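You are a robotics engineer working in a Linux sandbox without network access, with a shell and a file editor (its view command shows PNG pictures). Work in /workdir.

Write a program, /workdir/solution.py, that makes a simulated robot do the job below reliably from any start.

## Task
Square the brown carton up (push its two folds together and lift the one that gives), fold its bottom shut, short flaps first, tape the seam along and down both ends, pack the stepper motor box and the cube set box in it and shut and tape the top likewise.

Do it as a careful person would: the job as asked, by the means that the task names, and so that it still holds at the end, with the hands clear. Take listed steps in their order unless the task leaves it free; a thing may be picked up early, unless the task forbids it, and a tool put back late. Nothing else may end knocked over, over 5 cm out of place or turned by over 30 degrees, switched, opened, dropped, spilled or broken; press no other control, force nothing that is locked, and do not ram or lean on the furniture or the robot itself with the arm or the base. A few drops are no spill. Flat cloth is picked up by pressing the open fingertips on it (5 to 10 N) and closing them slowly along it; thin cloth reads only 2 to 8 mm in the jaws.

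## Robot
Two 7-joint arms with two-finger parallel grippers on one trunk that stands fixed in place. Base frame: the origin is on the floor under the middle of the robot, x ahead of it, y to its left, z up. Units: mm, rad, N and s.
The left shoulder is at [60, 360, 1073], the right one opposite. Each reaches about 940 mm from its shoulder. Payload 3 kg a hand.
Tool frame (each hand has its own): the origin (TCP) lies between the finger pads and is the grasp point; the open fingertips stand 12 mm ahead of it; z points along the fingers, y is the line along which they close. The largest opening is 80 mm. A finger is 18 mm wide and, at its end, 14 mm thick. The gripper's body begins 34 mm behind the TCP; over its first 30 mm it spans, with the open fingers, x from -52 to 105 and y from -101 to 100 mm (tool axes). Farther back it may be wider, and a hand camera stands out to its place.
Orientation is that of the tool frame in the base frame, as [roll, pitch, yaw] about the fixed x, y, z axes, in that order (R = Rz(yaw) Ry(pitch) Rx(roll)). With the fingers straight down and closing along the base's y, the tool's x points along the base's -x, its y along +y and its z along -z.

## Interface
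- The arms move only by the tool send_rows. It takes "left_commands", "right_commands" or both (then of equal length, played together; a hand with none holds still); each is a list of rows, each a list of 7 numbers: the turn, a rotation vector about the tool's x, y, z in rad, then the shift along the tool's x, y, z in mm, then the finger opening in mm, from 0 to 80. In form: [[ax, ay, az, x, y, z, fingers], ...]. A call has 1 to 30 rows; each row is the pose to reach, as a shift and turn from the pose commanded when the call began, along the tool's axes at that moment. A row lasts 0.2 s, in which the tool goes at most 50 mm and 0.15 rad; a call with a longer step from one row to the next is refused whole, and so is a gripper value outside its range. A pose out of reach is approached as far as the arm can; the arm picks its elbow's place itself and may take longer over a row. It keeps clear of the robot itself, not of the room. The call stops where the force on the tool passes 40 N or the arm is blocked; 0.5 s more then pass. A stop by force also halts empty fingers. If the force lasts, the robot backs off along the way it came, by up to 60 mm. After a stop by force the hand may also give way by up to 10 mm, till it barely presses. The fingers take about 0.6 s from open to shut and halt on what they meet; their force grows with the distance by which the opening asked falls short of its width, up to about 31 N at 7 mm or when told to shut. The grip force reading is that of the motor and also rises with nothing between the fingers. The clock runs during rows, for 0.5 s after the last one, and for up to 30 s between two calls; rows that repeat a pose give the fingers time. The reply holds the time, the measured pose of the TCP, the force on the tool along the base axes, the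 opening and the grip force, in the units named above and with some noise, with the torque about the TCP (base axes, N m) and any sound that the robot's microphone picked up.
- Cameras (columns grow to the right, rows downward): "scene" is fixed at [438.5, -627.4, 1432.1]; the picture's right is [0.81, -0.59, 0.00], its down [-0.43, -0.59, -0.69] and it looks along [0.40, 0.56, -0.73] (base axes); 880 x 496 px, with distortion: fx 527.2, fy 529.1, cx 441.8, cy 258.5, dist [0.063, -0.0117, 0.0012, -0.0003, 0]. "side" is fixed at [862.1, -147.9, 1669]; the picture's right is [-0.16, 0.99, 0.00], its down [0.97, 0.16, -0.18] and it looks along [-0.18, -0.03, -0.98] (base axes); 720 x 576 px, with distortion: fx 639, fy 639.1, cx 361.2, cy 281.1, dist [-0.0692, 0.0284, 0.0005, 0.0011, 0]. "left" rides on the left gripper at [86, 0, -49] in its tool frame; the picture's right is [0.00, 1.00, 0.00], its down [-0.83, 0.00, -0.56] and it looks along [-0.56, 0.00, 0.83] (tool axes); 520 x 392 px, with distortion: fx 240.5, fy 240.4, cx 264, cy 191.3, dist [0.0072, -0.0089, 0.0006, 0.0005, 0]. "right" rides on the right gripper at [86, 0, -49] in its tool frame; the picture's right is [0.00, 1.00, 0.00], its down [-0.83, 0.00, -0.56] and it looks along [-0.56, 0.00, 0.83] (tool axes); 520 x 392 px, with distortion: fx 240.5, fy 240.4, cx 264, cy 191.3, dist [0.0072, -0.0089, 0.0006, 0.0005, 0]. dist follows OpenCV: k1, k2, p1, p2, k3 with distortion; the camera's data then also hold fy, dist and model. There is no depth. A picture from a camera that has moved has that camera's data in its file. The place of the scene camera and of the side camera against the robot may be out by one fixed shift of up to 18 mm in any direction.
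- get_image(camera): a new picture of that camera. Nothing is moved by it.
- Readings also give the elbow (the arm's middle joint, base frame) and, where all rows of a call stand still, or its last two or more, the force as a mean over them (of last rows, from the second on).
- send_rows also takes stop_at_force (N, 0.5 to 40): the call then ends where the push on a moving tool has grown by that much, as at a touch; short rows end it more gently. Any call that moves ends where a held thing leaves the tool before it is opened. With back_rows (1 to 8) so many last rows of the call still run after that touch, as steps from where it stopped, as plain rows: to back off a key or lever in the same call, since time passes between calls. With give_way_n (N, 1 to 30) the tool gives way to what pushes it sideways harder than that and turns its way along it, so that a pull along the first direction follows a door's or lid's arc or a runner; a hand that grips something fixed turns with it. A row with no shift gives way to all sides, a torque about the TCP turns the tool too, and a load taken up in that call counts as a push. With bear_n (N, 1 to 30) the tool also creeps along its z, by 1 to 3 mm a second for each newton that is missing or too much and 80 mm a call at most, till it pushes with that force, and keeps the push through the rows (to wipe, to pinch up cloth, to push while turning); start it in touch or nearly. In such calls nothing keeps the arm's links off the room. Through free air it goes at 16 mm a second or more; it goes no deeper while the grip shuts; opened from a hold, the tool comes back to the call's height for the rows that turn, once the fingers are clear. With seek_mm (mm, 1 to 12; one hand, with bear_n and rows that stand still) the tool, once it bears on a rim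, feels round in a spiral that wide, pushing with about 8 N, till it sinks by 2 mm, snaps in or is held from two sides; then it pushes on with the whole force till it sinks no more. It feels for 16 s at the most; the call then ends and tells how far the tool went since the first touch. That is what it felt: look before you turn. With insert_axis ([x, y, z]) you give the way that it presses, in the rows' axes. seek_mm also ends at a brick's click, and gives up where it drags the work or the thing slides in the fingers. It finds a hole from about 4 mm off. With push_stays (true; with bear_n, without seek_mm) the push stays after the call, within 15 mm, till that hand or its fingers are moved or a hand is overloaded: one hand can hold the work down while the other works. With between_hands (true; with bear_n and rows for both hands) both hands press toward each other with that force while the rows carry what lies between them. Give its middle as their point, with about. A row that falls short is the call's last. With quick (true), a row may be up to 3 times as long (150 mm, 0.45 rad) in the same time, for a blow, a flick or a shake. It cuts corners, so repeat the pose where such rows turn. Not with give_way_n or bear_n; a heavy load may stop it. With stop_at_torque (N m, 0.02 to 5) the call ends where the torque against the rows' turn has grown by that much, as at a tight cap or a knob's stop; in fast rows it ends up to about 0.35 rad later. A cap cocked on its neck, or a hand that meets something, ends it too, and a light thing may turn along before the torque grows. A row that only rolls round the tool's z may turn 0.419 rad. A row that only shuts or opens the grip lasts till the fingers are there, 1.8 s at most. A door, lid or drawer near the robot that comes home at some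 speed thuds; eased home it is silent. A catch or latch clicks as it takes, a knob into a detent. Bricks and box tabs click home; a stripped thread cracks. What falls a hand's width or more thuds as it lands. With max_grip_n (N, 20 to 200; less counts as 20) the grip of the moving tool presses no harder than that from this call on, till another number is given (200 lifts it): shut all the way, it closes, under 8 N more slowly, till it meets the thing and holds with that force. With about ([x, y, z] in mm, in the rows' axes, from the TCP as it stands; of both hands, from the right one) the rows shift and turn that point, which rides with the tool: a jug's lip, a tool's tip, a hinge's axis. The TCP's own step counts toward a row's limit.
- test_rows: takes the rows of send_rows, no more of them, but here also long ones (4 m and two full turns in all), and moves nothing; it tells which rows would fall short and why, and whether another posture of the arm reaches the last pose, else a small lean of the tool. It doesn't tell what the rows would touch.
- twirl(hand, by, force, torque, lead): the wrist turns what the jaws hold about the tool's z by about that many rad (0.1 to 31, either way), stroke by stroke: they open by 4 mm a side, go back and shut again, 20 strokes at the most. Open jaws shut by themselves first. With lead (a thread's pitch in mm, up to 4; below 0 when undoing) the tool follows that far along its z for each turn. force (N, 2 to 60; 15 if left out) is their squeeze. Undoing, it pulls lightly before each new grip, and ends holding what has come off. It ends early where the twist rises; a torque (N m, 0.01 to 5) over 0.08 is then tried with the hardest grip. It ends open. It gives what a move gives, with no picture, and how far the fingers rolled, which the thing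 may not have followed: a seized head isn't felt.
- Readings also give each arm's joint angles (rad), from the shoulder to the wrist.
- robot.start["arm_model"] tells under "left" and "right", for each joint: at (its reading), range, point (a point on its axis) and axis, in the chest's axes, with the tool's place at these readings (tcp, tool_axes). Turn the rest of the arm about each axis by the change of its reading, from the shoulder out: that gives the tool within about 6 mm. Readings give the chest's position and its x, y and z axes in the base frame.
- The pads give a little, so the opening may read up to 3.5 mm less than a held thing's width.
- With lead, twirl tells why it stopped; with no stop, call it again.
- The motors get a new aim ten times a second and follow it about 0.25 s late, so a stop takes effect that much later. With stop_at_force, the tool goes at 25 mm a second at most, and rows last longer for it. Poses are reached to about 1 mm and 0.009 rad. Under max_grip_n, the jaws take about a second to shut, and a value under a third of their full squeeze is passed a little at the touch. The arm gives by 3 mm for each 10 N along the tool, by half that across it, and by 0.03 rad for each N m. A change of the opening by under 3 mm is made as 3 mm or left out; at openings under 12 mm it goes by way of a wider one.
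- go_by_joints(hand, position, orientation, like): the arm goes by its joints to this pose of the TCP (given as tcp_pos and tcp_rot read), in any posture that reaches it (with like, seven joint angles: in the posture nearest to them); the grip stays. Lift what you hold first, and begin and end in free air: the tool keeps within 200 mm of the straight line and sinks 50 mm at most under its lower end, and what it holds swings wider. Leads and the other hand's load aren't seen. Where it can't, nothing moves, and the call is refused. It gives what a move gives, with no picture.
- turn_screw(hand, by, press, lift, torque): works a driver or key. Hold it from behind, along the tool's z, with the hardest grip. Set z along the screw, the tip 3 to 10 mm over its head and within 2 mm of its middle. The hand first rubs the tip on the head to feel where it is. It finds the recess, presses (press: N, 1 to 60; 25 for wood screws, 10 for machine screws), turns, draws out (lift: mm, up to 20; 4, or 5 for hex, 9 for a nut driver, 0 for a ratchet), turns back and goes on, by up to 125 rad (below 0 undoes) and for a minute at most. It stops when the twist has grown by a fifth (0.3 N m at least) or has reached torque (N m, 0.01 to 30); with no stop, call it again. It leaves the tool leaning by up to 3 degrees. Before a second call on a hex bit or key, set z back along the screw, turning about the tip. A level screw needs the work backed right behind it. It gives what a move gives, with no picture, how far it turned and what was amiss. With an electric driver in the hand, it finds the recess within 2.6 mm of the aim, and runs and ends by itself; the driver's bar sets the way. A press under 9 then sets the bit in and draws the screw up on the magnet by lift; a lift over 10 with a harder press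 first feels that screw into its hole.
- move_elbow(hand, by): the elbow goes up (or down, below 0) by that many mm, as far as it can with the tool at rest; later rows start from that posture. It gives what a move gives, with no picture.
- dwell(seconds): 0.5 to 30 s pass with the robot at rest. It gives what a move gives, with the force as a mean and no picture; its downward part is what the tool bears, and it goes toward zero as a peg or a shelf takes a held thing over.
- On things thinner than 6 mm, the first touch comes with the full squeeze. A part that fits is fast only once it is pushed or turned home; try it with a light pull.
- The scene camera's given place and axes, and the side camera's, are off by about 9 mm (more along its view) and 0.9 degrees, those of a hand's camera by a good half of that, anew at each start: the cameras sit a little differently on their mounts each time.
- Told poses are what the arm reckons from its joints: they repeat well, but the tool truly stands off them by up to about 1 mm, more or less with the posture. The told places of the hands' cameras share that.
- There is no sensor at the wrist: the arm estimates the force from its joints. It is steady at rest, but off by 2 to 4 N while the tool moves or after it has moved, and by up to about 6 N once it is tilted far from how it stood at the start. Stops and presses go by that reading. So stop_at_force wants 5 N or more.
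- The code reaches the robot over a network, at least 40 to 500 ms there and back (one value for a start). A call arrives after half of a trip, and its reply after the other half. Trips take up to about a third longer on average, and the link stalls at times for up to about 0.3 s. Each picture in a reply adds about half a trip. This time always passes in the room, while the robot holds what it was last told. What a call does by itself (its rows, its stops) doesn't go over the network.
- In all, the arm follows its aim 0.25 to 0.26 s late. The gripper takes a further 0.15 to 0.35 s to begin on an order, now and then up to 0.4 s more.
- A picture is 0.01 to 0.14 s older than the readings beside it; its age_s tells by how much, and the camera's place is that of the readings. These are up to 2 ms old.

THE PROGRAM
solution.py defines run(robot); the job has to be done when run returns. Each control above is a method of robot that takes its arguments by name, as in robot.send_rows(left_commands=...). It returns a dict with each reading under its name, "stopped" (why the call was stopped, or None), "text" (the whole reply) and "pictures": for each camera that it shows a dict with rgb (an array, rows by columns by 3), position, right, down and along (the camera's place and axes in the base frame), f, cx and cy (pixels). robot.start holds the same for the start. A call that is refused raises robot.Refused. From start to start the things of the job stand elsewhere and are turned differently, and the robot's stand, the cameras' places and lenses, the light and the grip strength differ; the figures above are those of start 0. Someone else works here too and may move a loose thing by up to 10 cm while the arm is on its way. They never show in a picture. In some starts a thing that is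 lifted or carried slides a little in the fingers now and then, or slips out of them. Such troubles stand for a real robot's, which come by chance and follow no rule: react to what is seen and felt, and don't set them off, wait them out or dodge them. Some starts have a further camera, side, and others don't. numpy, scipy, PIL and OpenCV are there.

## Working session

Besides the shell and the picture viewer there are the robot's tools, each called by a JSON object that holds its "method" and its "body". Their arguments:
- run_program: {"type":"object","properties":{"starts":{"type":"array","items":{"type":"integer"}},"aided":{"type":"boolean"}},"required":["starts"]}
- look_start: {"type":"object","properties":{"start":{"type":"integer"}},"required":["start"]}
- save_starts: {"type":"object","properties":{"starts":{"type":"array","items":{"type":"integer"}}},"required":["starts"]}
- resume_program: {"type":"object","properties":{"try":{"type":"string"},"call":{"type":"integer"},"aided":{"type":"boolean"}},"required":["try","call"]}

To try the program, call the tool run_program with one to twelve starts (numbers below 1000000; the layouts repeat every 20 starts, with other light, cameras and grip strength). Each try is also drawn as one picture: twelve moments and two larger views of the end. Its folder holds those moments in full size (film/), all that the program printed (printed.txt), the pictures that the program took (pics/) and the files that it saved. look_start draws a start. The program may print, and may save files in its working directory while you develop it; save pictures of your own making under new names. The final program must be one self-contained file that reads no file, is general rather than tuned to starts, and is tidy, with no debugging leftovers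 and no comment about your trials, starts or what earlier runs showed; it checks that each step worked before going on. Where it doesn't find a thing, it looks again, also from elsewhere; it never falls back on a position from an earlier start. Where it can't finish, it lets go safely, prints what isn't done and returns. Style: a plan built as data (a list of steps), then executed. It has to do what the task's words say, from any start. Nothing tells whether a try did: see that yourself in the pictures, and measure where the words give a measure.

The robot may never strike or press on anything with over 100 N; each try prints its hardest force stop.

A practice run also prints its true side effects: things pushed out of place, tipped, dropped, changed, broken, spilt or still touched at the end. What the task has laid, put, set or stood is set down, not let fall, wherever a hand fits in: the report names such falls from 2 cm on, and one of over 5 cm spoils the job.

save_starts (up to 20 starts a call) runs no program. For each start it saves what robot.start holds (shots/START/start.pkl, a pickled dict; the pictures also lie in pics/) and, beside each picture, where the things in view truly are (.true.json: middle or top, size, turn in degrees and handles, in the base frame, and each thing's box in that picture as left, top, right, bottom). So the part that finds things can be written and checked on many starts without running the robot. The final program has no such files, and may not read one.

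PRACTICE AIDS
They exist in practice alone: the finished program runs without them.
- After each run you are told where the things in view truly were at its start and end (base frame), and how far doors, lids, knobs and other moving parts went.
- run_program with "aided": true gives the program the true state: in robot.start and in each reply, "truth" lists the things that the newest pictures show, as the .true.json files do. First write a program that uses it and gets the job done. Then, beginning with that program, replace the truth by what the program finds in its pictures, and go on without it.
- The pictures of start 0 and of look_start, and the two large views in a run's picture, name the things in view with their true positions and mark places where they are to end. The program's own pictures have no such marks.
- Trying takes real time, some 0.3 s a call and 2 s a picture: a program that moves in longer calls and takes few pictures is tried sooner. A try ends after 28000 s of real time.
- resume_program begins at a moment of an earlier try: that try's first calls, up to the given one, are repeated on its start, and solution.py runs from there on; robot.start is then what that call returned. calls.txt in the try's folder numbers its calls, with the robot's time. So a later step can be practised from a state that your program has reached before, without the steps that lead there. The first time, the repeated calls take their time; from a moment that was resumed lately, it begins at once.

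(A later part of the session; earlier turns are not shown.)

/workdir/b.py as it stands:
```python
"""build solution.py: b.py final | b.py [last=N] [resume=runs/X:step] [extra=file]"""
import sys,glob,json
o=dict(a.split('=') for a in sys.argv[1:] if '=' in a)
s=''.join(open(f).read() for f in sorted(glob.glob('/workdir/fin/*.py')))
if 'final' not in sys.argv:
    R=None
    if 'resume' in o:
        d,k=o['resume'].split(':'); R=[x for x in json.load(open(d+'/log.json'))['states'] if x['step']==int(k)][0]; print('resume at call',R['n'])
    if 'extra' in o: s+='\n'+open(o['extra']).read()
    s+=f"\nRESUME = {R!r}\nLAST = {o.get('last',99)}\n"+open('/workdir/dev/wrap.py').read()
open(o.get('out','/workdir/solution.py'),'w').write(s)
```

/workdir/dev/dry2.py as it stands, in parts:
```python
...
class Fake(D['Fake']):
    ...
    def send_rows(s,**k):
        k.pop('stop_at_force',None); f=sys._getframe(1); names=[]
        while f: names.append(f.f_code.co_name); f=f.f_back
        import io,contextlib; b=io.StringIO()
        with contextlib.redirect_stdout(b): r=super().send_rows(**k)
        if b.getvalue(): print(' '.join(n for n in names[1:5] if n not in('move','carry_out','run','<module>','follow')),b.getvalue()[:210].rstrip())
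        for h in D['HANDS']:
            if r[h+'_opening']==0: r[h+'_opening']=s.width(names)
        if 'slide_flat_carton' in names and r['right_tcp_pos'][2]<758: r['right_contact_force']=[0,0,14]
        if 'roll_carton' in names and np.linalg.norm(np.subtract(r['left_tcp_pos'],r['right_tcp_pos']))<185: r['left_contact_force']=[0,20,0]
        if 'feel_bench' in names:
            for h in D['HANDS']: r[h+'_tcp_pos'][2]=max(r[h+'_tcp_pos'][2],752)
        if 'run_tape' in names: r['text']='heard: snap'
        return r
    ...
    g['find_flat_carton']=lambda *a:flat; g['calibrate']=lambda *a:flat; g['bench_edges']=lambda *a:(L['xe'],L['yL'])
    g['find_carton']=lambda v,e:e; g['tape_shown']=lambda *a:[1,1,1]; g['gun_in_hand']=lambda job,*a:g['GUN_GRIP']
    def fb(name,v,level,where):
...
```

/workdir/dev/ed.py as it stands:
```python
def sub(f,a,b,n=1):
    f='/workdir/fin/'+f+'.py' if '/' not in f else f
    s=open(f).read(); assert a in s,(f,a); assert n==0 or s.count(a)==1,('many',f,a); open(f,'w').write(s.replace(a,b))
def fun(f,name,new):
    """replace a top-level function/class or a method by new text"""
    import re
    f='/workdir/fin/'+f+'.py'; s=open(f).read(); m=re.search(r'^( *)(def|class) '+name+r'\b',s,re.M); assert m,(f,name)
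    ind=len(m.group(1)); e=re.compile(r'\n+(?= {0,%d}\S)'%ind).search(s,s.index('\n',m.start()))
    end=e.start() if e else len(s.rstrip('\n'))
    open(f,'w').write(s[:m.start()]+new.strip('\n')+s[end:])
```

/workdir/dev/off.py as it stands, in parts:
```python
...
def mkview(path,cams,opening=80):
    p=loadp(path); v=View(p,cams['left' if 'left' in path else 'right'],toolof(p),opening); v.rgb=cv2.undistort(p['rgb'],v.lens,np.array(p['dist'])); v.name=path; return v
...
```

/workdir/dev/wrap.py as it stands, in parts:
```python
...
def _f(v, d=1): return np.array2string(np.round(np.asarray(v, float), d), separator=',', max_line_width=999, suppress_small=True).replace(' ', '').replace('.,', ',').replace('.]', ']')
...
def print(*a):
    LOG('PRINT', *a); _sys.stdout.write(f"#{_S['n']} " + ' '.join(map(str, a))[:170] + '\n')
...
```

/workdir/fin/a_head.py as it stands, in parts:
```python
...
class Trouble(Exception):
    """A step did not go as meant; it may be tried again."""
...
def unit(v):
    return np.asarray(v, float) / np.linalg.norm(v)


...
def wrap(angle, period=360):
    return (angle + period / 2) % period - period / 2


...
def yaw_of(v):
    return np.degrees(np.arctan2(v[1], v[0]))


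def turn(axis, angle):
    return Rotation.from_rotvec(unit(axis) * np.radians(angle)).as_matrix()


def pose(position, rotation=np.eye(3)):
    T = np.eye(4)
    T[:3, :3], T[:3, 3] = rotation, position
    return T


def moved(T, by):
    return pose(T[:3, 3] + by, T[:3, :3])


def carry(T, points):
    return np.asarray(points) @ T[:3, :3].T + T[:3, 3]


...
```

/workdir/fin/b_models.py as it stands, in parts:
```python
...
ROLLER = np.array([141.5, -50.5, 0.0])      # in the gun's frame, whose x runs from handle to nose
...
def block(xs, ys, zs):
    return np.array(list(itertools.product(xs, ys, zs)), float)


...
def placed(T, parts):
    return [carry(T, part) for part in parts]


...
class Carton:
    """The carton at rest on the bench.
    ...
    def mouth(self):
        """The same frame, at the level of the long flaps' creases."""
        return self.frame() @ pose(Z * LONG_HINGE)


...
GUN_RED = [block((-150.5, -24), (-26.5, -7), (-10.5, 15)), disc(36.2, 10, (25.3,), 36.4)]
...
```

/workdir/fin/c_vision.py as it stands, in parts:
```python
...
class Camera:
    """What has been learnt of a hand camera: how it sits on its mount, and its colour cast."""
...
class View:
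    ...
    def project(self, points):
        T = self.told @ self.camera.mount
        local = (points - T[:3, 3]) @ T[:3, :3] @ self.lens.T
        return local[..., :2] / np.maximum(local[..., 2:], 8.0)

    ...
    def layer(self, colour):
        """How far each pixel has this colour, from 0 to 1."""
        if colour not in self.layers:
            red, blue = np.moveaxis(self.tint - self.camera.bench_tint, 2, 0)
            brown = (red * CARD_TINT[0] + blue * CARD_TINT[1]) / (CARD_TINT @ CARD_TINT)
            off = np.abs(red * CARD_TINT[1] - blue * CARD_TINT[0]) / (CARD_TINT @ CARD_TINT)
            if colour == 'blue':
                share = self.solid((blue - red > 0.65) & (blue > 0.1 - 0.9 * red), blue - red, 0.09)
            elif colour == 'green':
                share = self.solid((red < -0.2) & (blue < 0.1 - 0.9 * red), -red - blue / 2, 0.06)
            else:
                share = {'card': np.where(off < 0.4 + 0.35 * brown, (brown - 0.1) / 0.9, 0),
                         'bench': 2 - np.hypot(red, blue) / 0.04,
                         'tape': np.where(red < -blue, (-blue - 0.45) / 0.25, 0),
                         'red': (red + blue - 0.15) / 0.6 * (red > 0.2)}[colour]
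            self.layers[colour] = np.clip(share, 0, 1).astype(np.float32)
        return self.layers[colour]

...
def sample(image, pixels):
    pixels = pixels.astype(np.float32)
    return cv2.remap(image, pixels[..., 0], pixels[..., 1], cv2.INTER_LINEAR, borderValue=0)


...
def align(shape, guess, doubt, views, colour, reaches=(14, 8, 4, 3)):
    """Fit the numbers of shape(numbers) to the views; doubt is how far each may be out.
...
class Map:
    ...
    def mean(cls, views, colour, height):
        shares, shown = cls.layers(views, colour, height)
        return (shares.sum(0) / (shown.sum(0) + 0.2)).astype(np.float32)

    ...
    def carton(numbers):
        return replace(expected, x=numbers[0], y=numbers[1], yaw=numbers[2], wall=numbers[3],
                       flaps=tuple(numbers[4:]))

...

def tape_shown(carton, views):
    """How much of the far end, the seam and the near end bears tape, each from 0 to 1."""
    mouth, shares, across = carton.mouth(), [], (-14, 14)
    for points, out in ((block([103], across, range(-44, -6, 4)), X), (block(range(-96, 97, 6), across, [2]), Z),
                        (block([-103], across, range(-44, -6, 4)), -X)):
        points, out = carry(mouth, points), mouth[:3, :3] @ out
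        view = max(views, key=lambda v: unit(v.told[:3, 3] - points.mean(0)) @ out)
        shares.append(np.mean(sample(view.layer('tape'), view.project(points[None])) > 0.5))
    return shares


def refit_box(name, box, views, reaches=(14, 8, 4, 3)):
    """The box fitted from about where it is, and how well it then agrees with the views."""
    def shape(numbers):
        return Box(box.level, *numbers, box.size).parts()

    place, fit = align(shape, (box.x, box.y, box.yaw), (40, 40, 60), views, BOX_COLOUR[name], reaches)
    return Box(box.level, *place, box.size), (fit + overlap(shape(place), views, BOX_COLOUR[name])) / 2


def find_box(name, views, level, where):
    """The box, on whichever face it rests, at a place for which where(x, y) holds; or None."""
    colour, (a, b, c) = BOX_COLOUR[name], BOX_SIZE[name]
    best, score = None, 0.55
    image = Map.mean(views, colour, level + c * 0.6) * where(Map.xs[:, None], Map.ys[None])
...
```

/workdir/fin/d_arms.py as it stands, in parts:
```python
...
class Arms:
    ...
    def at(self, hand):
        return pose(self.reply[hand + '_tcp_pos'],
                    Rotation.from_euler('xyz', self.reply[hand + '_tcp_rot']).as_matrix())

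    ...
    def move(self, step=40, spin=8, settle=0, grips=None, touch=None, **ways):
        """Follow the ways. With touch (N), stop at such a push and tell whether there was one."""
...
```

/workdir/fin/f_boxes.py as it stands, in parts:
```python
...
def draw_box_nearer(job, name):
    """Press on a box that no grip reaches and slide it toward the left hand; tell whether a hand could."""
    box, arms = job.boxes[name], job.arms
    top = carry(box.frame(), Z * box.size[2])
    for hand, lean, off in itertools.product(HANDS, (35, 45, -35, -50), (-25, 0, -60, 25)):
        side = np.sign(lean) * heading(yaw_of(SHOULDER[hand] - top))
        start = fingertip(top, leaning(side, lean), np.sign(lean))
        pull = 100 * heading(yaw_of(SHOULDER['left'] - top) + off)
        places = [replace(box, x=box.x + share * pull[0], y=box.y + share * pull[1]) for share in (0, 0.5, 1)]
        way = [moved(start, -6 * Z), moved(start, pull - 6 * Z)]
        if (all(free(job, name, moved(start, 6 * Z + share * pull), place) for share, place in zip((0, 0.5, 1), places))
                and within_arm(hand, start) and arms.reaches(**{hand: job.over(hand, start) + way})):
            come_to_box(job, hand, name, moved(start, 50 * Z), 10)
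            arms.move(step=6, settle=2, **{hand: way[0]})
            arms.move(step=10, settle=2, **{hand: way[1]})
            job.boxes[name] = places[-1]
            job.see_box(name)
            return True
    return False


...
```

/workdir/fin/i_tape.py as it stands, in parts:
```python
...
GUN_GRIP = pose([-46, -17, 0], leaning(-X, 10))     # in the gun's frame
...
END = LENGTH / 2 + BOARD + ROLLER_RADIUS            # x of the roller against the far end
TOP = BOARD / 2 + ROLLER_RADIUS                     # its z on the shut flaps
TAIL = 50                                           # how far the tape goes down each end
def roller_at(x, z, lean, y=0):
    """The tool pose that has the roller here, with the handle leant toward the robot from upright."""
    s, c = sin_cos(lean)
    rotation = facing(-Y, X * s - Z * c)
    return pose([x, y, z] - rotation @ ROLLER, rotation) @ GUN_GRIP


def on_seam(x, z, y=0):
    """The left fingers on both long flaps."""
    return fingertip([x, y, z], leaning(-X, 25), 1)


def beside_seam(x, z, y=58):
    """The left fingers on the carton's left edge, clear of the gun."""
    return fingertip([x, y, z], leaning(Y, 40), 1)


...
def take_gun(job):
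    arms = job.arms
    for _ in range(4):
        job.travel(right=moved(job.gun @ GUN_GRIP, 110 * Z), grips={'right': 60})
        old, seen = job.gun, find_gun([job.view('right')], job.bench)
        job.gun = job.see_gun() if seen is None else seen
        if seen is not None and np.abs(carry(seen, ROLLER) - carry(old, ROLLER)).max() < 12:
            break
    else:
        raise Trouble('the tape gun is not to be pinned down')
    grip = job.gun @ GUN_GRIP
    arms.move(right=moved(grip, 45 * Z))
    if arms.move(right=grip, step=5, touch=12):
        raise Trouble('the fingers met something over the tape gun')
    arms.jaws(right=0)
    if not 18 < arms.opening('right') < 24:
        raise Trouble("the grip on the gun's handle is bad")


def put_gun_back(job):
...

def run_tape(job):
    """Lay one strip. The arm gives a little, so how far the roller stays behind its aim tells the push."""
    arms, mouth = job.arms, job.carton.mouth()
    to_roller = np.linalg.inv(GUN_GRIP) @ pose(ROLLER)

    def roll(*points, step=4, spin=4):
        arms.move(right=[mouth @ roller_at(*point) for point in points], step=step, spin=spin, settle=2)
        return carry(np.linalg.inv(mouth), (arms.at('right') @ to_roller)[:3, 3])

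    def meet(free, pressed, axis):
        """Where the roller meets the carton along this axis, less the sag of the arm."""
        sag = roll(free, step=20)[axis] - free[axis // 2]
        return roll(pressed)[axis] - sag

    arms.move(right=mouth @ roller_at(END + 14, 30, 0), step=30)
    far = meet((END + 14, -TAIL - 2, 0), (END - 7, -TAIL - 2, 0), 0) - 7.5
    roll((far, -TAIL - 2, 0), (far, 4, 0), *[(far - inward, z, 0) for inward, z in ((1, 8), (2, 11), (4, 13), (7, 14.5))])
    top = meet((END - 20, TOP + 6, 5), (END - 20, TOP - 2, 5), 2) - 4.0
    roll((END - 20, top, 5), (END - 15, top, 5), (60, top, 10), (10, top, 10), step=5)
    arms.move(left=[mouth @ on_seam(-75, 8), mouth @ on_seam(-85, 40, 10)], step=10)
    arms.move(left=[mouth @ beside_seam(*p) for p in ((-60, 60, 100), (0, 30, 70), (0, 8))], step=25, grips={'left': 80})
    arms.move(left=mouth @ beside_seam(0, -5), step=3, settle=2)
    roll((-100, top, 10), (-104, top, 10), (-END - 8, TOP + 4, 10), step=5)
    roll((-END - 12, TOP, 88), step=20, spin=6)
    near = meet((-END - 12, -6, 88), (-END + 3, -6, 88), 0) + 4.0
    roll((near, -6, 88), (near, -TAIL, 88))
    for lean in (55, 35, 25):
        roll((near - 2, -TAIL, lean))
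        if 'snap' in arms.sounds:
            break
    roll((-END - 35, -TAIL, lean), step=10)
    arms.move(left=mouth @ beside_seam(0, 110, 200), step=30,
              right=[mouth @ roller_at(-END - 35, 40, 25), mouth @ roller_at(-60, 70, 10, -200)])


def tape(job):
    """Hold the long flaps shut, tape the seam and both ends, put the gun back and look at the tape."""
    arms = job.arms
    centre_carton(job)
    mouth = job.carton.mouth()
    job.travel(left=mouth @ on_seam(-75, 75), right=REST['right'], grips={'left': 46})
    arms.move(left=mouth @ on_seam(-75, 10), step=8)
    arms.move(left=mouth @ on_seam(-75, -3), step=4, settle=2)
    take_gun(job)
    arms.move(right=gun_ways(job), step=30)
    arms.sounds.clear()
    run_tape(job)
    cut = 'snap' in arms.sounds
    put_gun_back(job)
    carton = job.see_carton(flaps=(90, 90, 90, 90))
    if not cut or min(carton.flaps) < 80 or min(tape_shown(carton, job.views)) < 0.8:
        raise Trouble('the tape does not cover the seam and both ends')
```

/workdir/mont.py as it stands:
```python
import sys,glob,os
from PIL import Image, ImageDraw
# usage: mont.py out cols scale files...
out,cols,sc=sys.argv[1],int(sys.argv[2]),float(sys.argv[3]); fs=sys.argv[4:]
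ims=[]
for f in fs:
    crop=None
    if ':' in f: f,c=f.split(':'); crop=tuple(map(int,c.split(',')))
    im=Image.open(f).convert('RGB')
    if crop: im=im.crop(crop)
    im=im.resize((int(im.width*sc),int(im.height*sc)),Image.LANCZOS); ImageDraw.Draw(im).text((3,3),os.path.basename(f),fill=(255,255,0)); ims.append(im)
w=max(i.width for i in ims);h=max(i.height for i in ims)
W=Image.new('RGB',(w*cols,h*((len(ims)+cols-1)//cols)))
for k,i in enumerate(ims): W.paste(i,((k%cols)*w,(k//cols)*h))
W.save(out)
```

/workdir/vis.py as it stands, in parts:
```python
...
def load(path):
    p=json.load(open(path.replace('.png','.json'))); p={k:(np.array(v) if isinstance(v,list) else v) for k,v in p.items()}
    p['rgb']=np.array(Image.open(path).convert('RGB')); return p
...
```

```bash
cd /workdir && cat runs/022_start15/printed.txt | cut -c1-160 | head -60; ls runs/038_start6/pics/*.png | sed 's#.*/##' | tr '\n' ' ' | tail -c 400;  sed -n '/^#70 /,/STEP 2/p' runs/038_start6/log.txt | grep -E 's  draw_box|pic' | cut -c1-170 | head -20
```

```text
137 -40.0 11.5 0.0 |-39.5 14.0 tq0.21 Fs-3.0 Fz7.9 o21.8 
138 -25.0 11.5 0.0 |-25.0 14.0 tq0.17 Fs-3.3 Fz8.0 o21.8 rip
139 -10.0 11.5 0.0 |-10.0 14.1 tq0.17 Fs-3.9 Fz10.0 o21.8 rip
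[723.0, -25.0, 856.0] y166.0 t90 kb=90 fb=90 lb=96 lw=88 rb=95 rw=88
143 [3.2 0.4 1.3] [3.2 2.2 9.5] [723.0, -25.0, 856.0] y166.0 t90 kb=90 fb=90 lb=96 lw=88 rb=95 rw=88
145 5.0 11.5 10.0 |2.2 14.0 tq-0.29 Fs-4.0 Fz9.5 o21.8 rip
146 20.0 11.5 20.0 |15.7 13.6 tq-0.37 Fs-1.7 Fz6.7 o21.8 
147 35.0 11.5 30.0 |31.2 13.3 tq-0.56 Fs-3.3 Fz6.2 o21.8 rip
148 50.0 11.5 40.0 |46.4 13.1 tq-0.51 Fs-0.6 Fz5.1 o21.8 rip
149 65.0 11.5 50.0 |63.3 12.7 tq-0.30 Fs0.1 Fz1.7 o21.8 rip
150 80.0 11.5 60.0 |79.1 12.2 tq-0.25 Fs-1.1 Fz1.9 o21.8 rip
151 92.0 11.5 60.0 |90.5 12.1 tq-0.23 Fs-1.6 Fz1.7 o21.8 rip
[723.0, -25.0, 856.0] y166.0 t90 kb=90 fb=90 lb=96 lw=88 rb=95 rw=88 [-1.077  1.642  1.466  2.717 -0.065 -0.335  0.445]
153 98 12 60 |96.8 12.3 tq-0.53 Fs-0.6 Fz3.0 o21.8 
154 104 10 70 |103.3 10.3 tq-0.48 Fs-2.2 Fz0.4 o22.2 
155 109 6 80 |111.0 3.2 tq-0.16 Fs4.1 Fz2.3 o22.2 
156 112 0 90 |112.3 0.7 tq-0.60 Fs1.9 Fz2.5 o22.2 
157 113 -8 90 |113.4 -14.5 tq0.49 Fs1.1 Fz-4.1 o22.2 rip
158 113 -20 90 |113.6 -23.7 tq0.56 Fs2.6 Fz-1.5 o22.2 
159 113 -35 90 |113.5 -37.8 tq0.41 Fs4.1 Fz-3.4 o22.2 
160 113 -50 90 |113.5 -52.7 tq0.38 Fs3.2 Fz-2.5 o22.2 
[-0.937  1.73   0.892  2.581 -1.052 -0.494  0.428]
163 114 -50 70 |113.2 -50.9 tq0.30 Fs1.5 Fz-4.7 o22.2 
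164 114 -50 55 |112.7 -50.9 tq0.26 Fs0.3 Fz-5.8 o22.2 
165 114 -50 45 |113.6 -51.7 tq0.21 Fs0.3 Fz-5.8 o22.2 
166 114 -50 35 |113.6 -52.1 tq0.37 Fs2.1 Fz-5.1 o22.2 snap
168 120 -50 35 |119.0 -52.1 tq0.22 Fs-1.2 Fz-4.2 o22.2 
169 130 -50 35 |128.8 -52.0 tq0.23 Fs-2.7 Fz-4.3 o22.2 
170 145 -50 35 |144.0 -52.2 tq0.26 Fs-1.6 Fz-5.2 o22.2 
171 160 -50 35 |158.9 -52.3 tq0.28 Fs-1.3 Fz-4.0 o22.2 
[724.0, -23.0, 856.0] y168.0 t90 kb=90 fb=90 lb=96 lw=88 rb=95 rw=88
eft.png 118_left.png 130_left.png 133_left.png 134_right.png 143_left.png 144_right.png 152_left.png 153_right.png 176_left.png 177_right.png 189_left.png 190_right.png 197_left.png 198_right.png 209_left.png 210_right.png 221_left.png 222_right.png 227_right.png 263_left.png 264_right.png 282_left.png 283_right.png 288_right.png 325_left.png 326_right.png 336_right.png 370_left.png 371_right.png #74 pic left come_to_box draw_box_nearer stow_boxes C[749.5,-205,746.5] y-105.0 t0 w2 S[933,160,765] y69.0 Q[645,297,755] y0.0
#75 106s  draw_box_nearer stow_boxes l[934,160,805] e[1,0.6,6] F[-1,2,8] o9.5 T[-0.05,0.29,-0.28] 
#76 109s  draw_box_nearer stow_boxes l[854,222,800] e[-0.2,1.2,0.9] F[1,-0,2] o9.5 
#80 pic left look see_box draw_box_nearer stow_boxes C[749.5,-205,746.5] y-105.0 t0 w2 S[932,168,765] y69.0 Q[645,297,755] y0.0
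#86 pic left come_to_box draw_box_nearer stow_boxes C[749.5,-205,746.5] y-105.0 t0 w2 S[932,168,765] y69.0 Q[645,297,755] y0.0
#87 127s  draw_box_nearer stow_boxes l[934,168,805] e[-0.4,1.8,6.1] F[-2,2,7] o9.5 T[0.22,0.15,-0.04] 
#88 130s  draw_box_nearer stow_boxes l[856,226,805] e[1.6,-1.4,6.2] F[3,-1,8] o9.0 T[0.14,0.33,-0.11] 
#92 pic left look see_box draw_box_nearer stow_boxes C[749.5,-205,746.5] y-105.0 t0 w2 S[856,224,765] y70.0 Q[645,297,755] y0.0
#97 pic left come_to_box take_box shift_box stow_boxe C[749.5,-205,746.5] y-105.0 t0 w2 S[856,224,765] y70.0 Q[645,297,755] y0.0
#107 pic left look see_box shift_box stow_boxes C[749.5,-205,746.5] y-105.0 t0 w2 S[795,298,765] y0.0 Q[645,297,755] y0.0
```

```bash
cd /workdir && python mont.py tmp/m.png 2 1.5 runs/038_start6/pics/263_left.png runs/038_start6/pics/264_right.png runs/038_start6/pics/370_left.png runs/038_start6/pics/371_right.png
```

```text
(no output)
```

View /workdir/tmp/m.png

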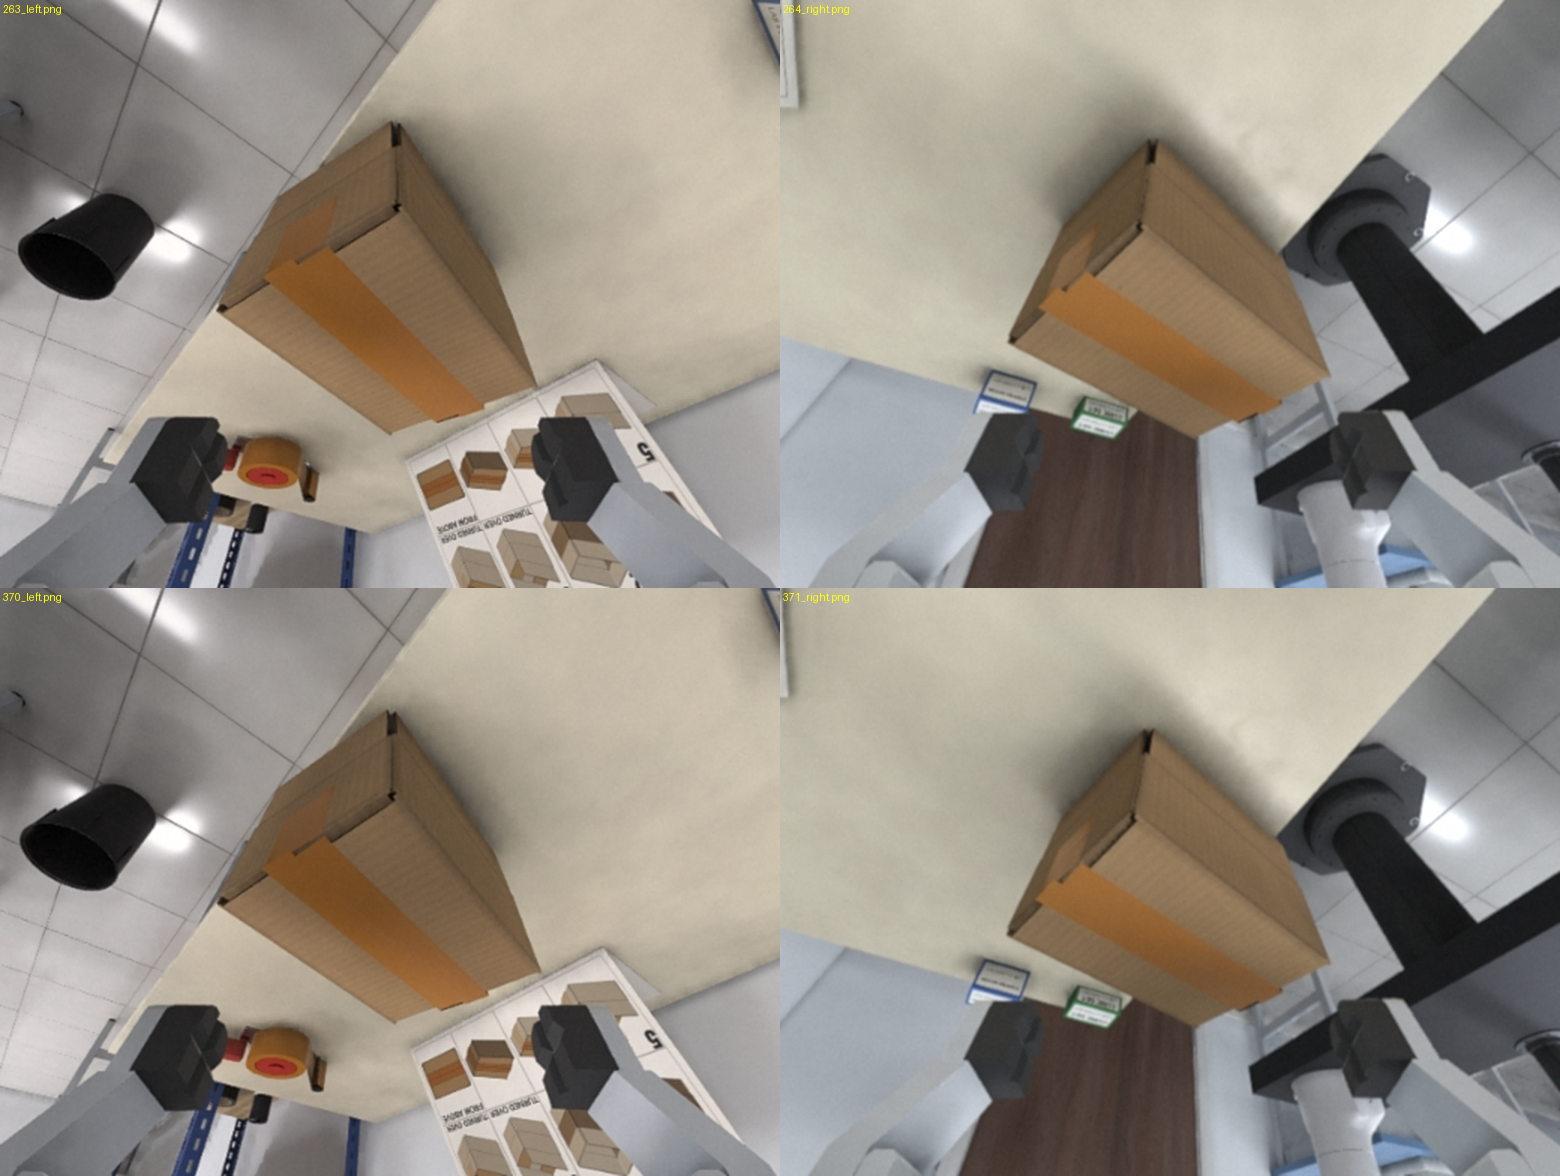

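```bash
cd /workdir && cat >> dev/off.py <<'E'
def unpack(v):
    if not isinstance(v,dict): return v
    k=v.get('_')
    if k is None: return {a:unpack(x) for a,x in v.items()}
    if k=='array': return np.array(v['v'])
    if k=='Camera': c=Camera(); vars(c).update(unpack(v['v'])); return c
    x=[unpack(y) for y in v['v']]
    return tuple(x) if k=='tuple' else x if k=='list' else globals()[k](*x)
class Run:
    def __init__(s,d):
        s.d=d=d if '/' in d else '/workdir/runs/'+d; s.log=json.load(open(d+'/log.json'))
        s.states={x['step']:unpack(x['state']) for x in s.log['states']}; s.cams=s.states[max(s.states)]['cameras']
        fs=[f for f in sorted(glob.glob(d+'/pics/*.png'),key=lambda f:int(f.split('/')[-1].split('_')[0]))]
        fs=fs[-len(s.log['pics']):]; s.pics={p[0]:(f,p[2],p[3]) for f,p in zip(fs,s.log['pics'])}
        assert all(p[1] in f for f,p in zip(fs,s.log['pics']))
    def view(s,n): return mkview(s.pics[n][0],s.cams,s.pics[n][1])
E
cat > tmp/t.py <<'E'
exec(open('/workdir/dev/off.py').read())
r=Run('038_start6'); vs=[r.view(222),r.view(223)]; c=Carton(739.9,694.8,-55.3,-14.7,88.6,(90,90,90,90),0,0,0); m=c.mouth()
for name,pts in (('far',lambda y:block([103],y,range(-44,-6,4))),('top',lambda y:block(range(-96,97,6),y,[2])),('near',lambda y:block([-103],y,range(-44,-6,4)))):
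    for v in vs:
        t=lambda y:sample(v.tint,v.project(carry(m,pts(y))[None]))[0]-v.camera.bench_tint
        a,b=t((-12,12)),t((-45,45)); print(name,a.mean(0),a.std(0),b.mean(0),b.std(0))
E
python tmp/t.py; ls runs/022_start15/pics | grep png | tail -12 | tr '\n' ' '
```

```text
far [ 0.28 -0.35] [0.08 0.11] [ 0.22 -0.27] [0.08 0.13]
far [ 0.24 -0.25] [0.01 0.02] [ 0.18 -0.23] [0.01 0.01]
top [ 0.36 -0.53] [0.02 0.08] [ 0.16 -0.18] [0.01 0.02]
top [ 0.35 -0.48] [0.01 0.04] [ 0.16 -0.18] [0.02 0.03]
near [ 0.31 -0.36] [0.01 0.04] [ 0.16 -0.18] [0.   0.01]
near [ 0.25 -0.31] [0.08 0.11] [ 0.22 -0.26] [0.08 0.12]
165_scene.png 170_scene.png 173_scene.png 182_scene.png 191_scene.png 192_right.png 197_scene.png 203_scene.png 204_left.png 205_side.png 
```

```bash
cd /workdir && python - <<'E'
exec(open('dev/ed.py').read())
sub('c_vision',"""                         'tape': np.where(red < -blue, (-blue - 0.45) / 0.25, 0),
""","")
fun('c_vision','tape_shown','''
def tape_shown(carton, views):
    """The share of the far end, the seam and the near end that is redder than the board beside it."""
    mouth, shares = carton.mouth(), []
    down, along = range(-46, -7, 4), range(-94, 95, 4)
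    for xs, zs, out in (([103], down, X), (along, [2], Z), ([-103], down, -X)):
        view = max(views, key=lambda v: unit(v.told[:3, 3] - mouth[:3, 3]) @ mouth[:3, :3] @ out)
        points = np.array([carry(mouth, block(xs, [y], zs)) for y in (-15, -9, 9, 15, -48, -42, 42, 48)])
        red = sample(view.tint, view.project(points))[..., 0]
        shares.append(np.mean(np.median(red[:4], axis=0) - np.median(red[4:]) > 0.03))
    return shares


def find_held_gun(view, grip):
    """The tool's pose in the gun's frame, where the gun may have slid between the pads since this grip; or None."""
    def slid(numbers):
        return grip @ pose([numbers[0], 0, numbers[1]], turn(Y, numbers[2]))

    def shape(numbers):
        return placed(view.tool @ np.linalg.inv(slid(numbers)), GUN_RED)

    numbers, fit = align(shape, (0, 0, 0), (10, 10, 10), [view], 'red', (24, 14, 8, 4, 3))
    return slid(numbers) if fit > 0.5 else None
''')
sub('f_boxes',"way = [moved(start, -6 * Z), moved(start, pull - 6 * Z)]","way = [moved(start, -11 * Z), moved(start, pull - 11 * Z)]")
fun('i_tape','run_tape','''
def run_tape(job):
    """Lay one strip. The arm gives a little, so how far the roller stays behind its aim tells the push."""
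    arms, mouth = job.arms, job.carton.mouth()
    to_roller = np.linalg.inv(GUN_GRIP) @ pose(ROLLER)
    aims = [np.array([END + 20, 30, 0])]

    def roll(*points, step=4, spin=4):
        """Take the roller through these (x, z, lean); returns the x and z that it has reached."""
        first = len(aims)
        for point in points:
            aims.extend(np.linspace(aims[-1], point, 2 + int(abs(point[2] - aims[-1][2]) / 6))[1:])
        arms.move(right=[mouth @ roller_at(*aim) for aim in aims[first:]], step=step, spin=spin, settle=2)
        return carry(np.linalg.inv(mouth), (arms.at('right') @ to_roller)[:3, 3])[::2]

    def meet(expected, way):
        """The aim (x, z) at which the roller, going this way, just touches the carton."""
        expected, way = np.array(expected), np.array([*way, 0])
        free = expected - 8 * way
        sag = roll(free, step=10) - free[:2]
        for depth in range(-1, 16, 4):
            aim = expected + depth * way
            lag = (aim[:2] + sag - roll(aim)) @ way[:2]
            if lag > 1.5:
                return (aim - lag * way)[:2]
        raise Trouble('the roller does not meet the carton')

    arms.move(right=mouth @ roller_at(*aims[0]), step=30, settle=2)
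    find_held_gun(job.view('right'), GUN_GRIP)
    roll((END + 20, -TAIL - 2, 0), step=20)
    far = meet((END, -TAIL - 2, 0), (-1, 0))[0] - 7.5
    roll((far, -TAIL - 2, 0), (far, 4, 0), *[(far - inward, z, 0) for inward, z in ((1, 8), (2, 11), (4, 13), (7, 14.5))])
    top = meet((END - 20, TOP, 5), (0, -1))[1] - 4.0
    roll((END - 20, top, 5), (END - 15, top, 5), (60, top, 10), (10, top, 10), step=5)
    arms.move(left=[mouth @ on_seam(-75, 8), mouth @ on_seam(-85, 40, 10)], step=10)
    arms.move(left=[mouth @ beside_seam(*p) for p in ((-60, 60, 100), (0, 30, 70), (0, 8))], step=25, grips={'left': 80})
    arms.move(left=mouth @ beside_seam(0, -8), step=3, settle=2)
    roll((-100, top, 10), (-104, top, 10), (-END - 8, TOP + 4, 10), step=5)
    roll((-END - 12, TOP, 88), step=20, spin=6)
    near = meet((-END, -6, 88), (1, 0))[0] + 4.0
    roll((near, -6, 88), (near, -TAIL, 88))
    arms.sounds.clear()
    for lean in (55, 35, 25):
        roll((near - 2, -TAIL, lean), step=12)
        if 'snap' in arms.sounds:
            break
    roll((-END - 35, -TAIL, lean), step=10)
    find_held_gun(job.view('right'), GUN_GRIP)
    arms.move(left=mouth @ beside_seam(0, 110, 200), step=30,
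              right=[mouth @ roller_at(-END - 35, 40, 25), mouth @ roller_at(-60, 70, 10, -200)])
''')
sub('i_tape',"    arms.sounds.clear()\n    run_tape(job)","    run_tape(job)")
sub('i_tape',"""        raise Trouble("the grip on the gun's handle is bad")
""","""        raise Trouble("the grip on the gun's handle is bad")
    find_held_gun(job.view('right'), GUN_GRIP)
""")
sub('/workdir/dev/wrap.py',"'gun_in_hand'","'find_held_gun'")
sub('/workdir/dev/wrap.py',"""return f"T{_f(v[:3, 3])} y{yaw_of(v[:, 0]):.1f}\"""","""return f"T{_f(v[:3, 3])} y{yaw_of(v[:, 0]):.1f} z{np.degrees(np.arcsin(v[2, 0])):.1f}\"""")
sub('/workdir/dev/dry2.py',"g['gun_in_hand']=lambda job,*a:g['GUN_GRIP']","g['find_held_gun']=lambda v,grip:grip")
E
cat > tmp/t.py <<'E'
exec(open('/workdir/dev/off.py').read())
r=Run('038_start6'); vs=[r.view(222),r.view(223)]; c=Carton(739.9,694.8,-55.3,-14.7,88.6,(90,90,90,90),0,0,0)
print(tape_shown(c,vs)); print(tape_shown(Carton(739.9,693.4,-60.4,-15.1,88.7,(90,)*4,0,0,0),[r.view(184),r.view(185)]))
E
python tmp/t.py; python b.py resume=runs/038_start6:8
```

```text
[np.float64(1.0), np.float64(1.0), np.float64(1.0)]
[np.float64(0.0), np.float64(0.0), np.float64(0.0)]
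resume at call 185
```

{"method": "resume_program", "body": {"try": "038_start6", "call": 185, "aided": true}}

```text
start 6: the program ran to its end; ended at 925 s after 209 calls; force stops 0; side effects: none; picture: runs/039_start6/film.png
truly, at the start (base frame, mm): brown carton middle [767.0, -137.0, 742.0], turned -105.0 degrees; stepper motor box middle [932.0, 153.0, 765.0], turned 69.0 degrees; brown carton inside top [729.0, -127.0, 813.0], turned -105.0 degrees; cube set box middle [739.0, 56.0, 755.0], turned 32.0 degrees; brown carton back bottom flap middle [653.0, -252.0, 751.0], turned to 0.0 degrees (shut 90.0, open 0.0); brown carton back wall middle [732.0, -273.0, 751.0], turned to 178.0 degrees (shut 90.0, open 0.0); brown carton front bottom flap middle [689.0, -117.0, 742.0], turned to 0.0 degrees (shut 90.0, open 0.0); brown carton left bottom flap middle [700.0, -88.0, 748.0], turned to 0.0 degrees (shut 90.0, open 0.0); brown carton left wall middle [775.0, -108.0, 748.0], turned to 2.0 degrees (shut 90.0, open 0.0); brown carton back top flap middle [811.0, -293.0, 751.0], turned to 0.0 degrees (shut 90.0, open 0.0); brown carton front top flap middle [846.0, -158.0, 742.0], turned to 0.0 degrees (shut 90.0, open 0.0); brown carton left top flap middle [850.0, -128.0, 748.0], turned to 0.0 degrees (shut 90.0, open 0.0)
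truly, at the end (base frame, mm): brown carton middle [702.0, 13.0, 787.0], turned -15.0 degrees; stepper motor box middle [647.0, -53.0, 772.0], turned -15.0 degrees; brown carton inside top [684.0, -57.0, 748.0], turned -15.0 degrees; cube set box middle [724.0, -76.0, 762.0], turned -14.0 degrees; brown carton back top flap middle [681.0, -93.0, 833.0], turned to 90.1 degrees (shut 90.0, open 0.0); brown carton back wall middle [672.0, -128.0, 787.0], turned to 92.6 degrees (shut 90.0, open 0.0); brown carton left top flap middle [623.0, -39.0, 829.0], turned to 90.0 degrees (shut 90.0, open 0.0); brown carton left wall middle [589.0, -32.0, 787.0], turned to 87.4 degrees (shut 90.0, open 0.0)
truly, parts that move: brown carton back bottom flap turns from 90 (shut) to 0 (open) degrees: 0 at the start, -53.4 to 90.5 on the way, 90 at the end; brown carton back wall turns from 90 (shut) to 0 (open) degrees: 178 at the start, 45 to 178 on the way, 92.6 at the end; brown carton front bottom flap turns from 90 (shut) to 0 (open) degrees: 0 at the start, -56 to 90.4 on the way, 90 at the end; brown carton left bottom flap turns from 90 (shut) to 0 (open) degrees: 0 at the start, 0 to 153.1 on the way, 89.7 at the end; brown carton left wall turns from 90 (shut) to 0 (open) degrees: 2 at the start, 2 to 135 on the way, 87.4 at the end; brown carton back top flap turns from 90 (shut) to 0 (open) degrees: 0 at the start, -80.9 to 91.2 on the way, 90.1 at the end; brown carton front top flap turns from 90 (shut) to 0 (open) degrees: 0 at the start, -68.7 to 90.3 on the way, 90.3 at the end; brown carton left top flap turns from 90 (shut) to 0 (open) degrees: 0 at the start, 0 to 115.6 on the way, 90 at the end
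#394 The carton is packed, shut and taped.
```

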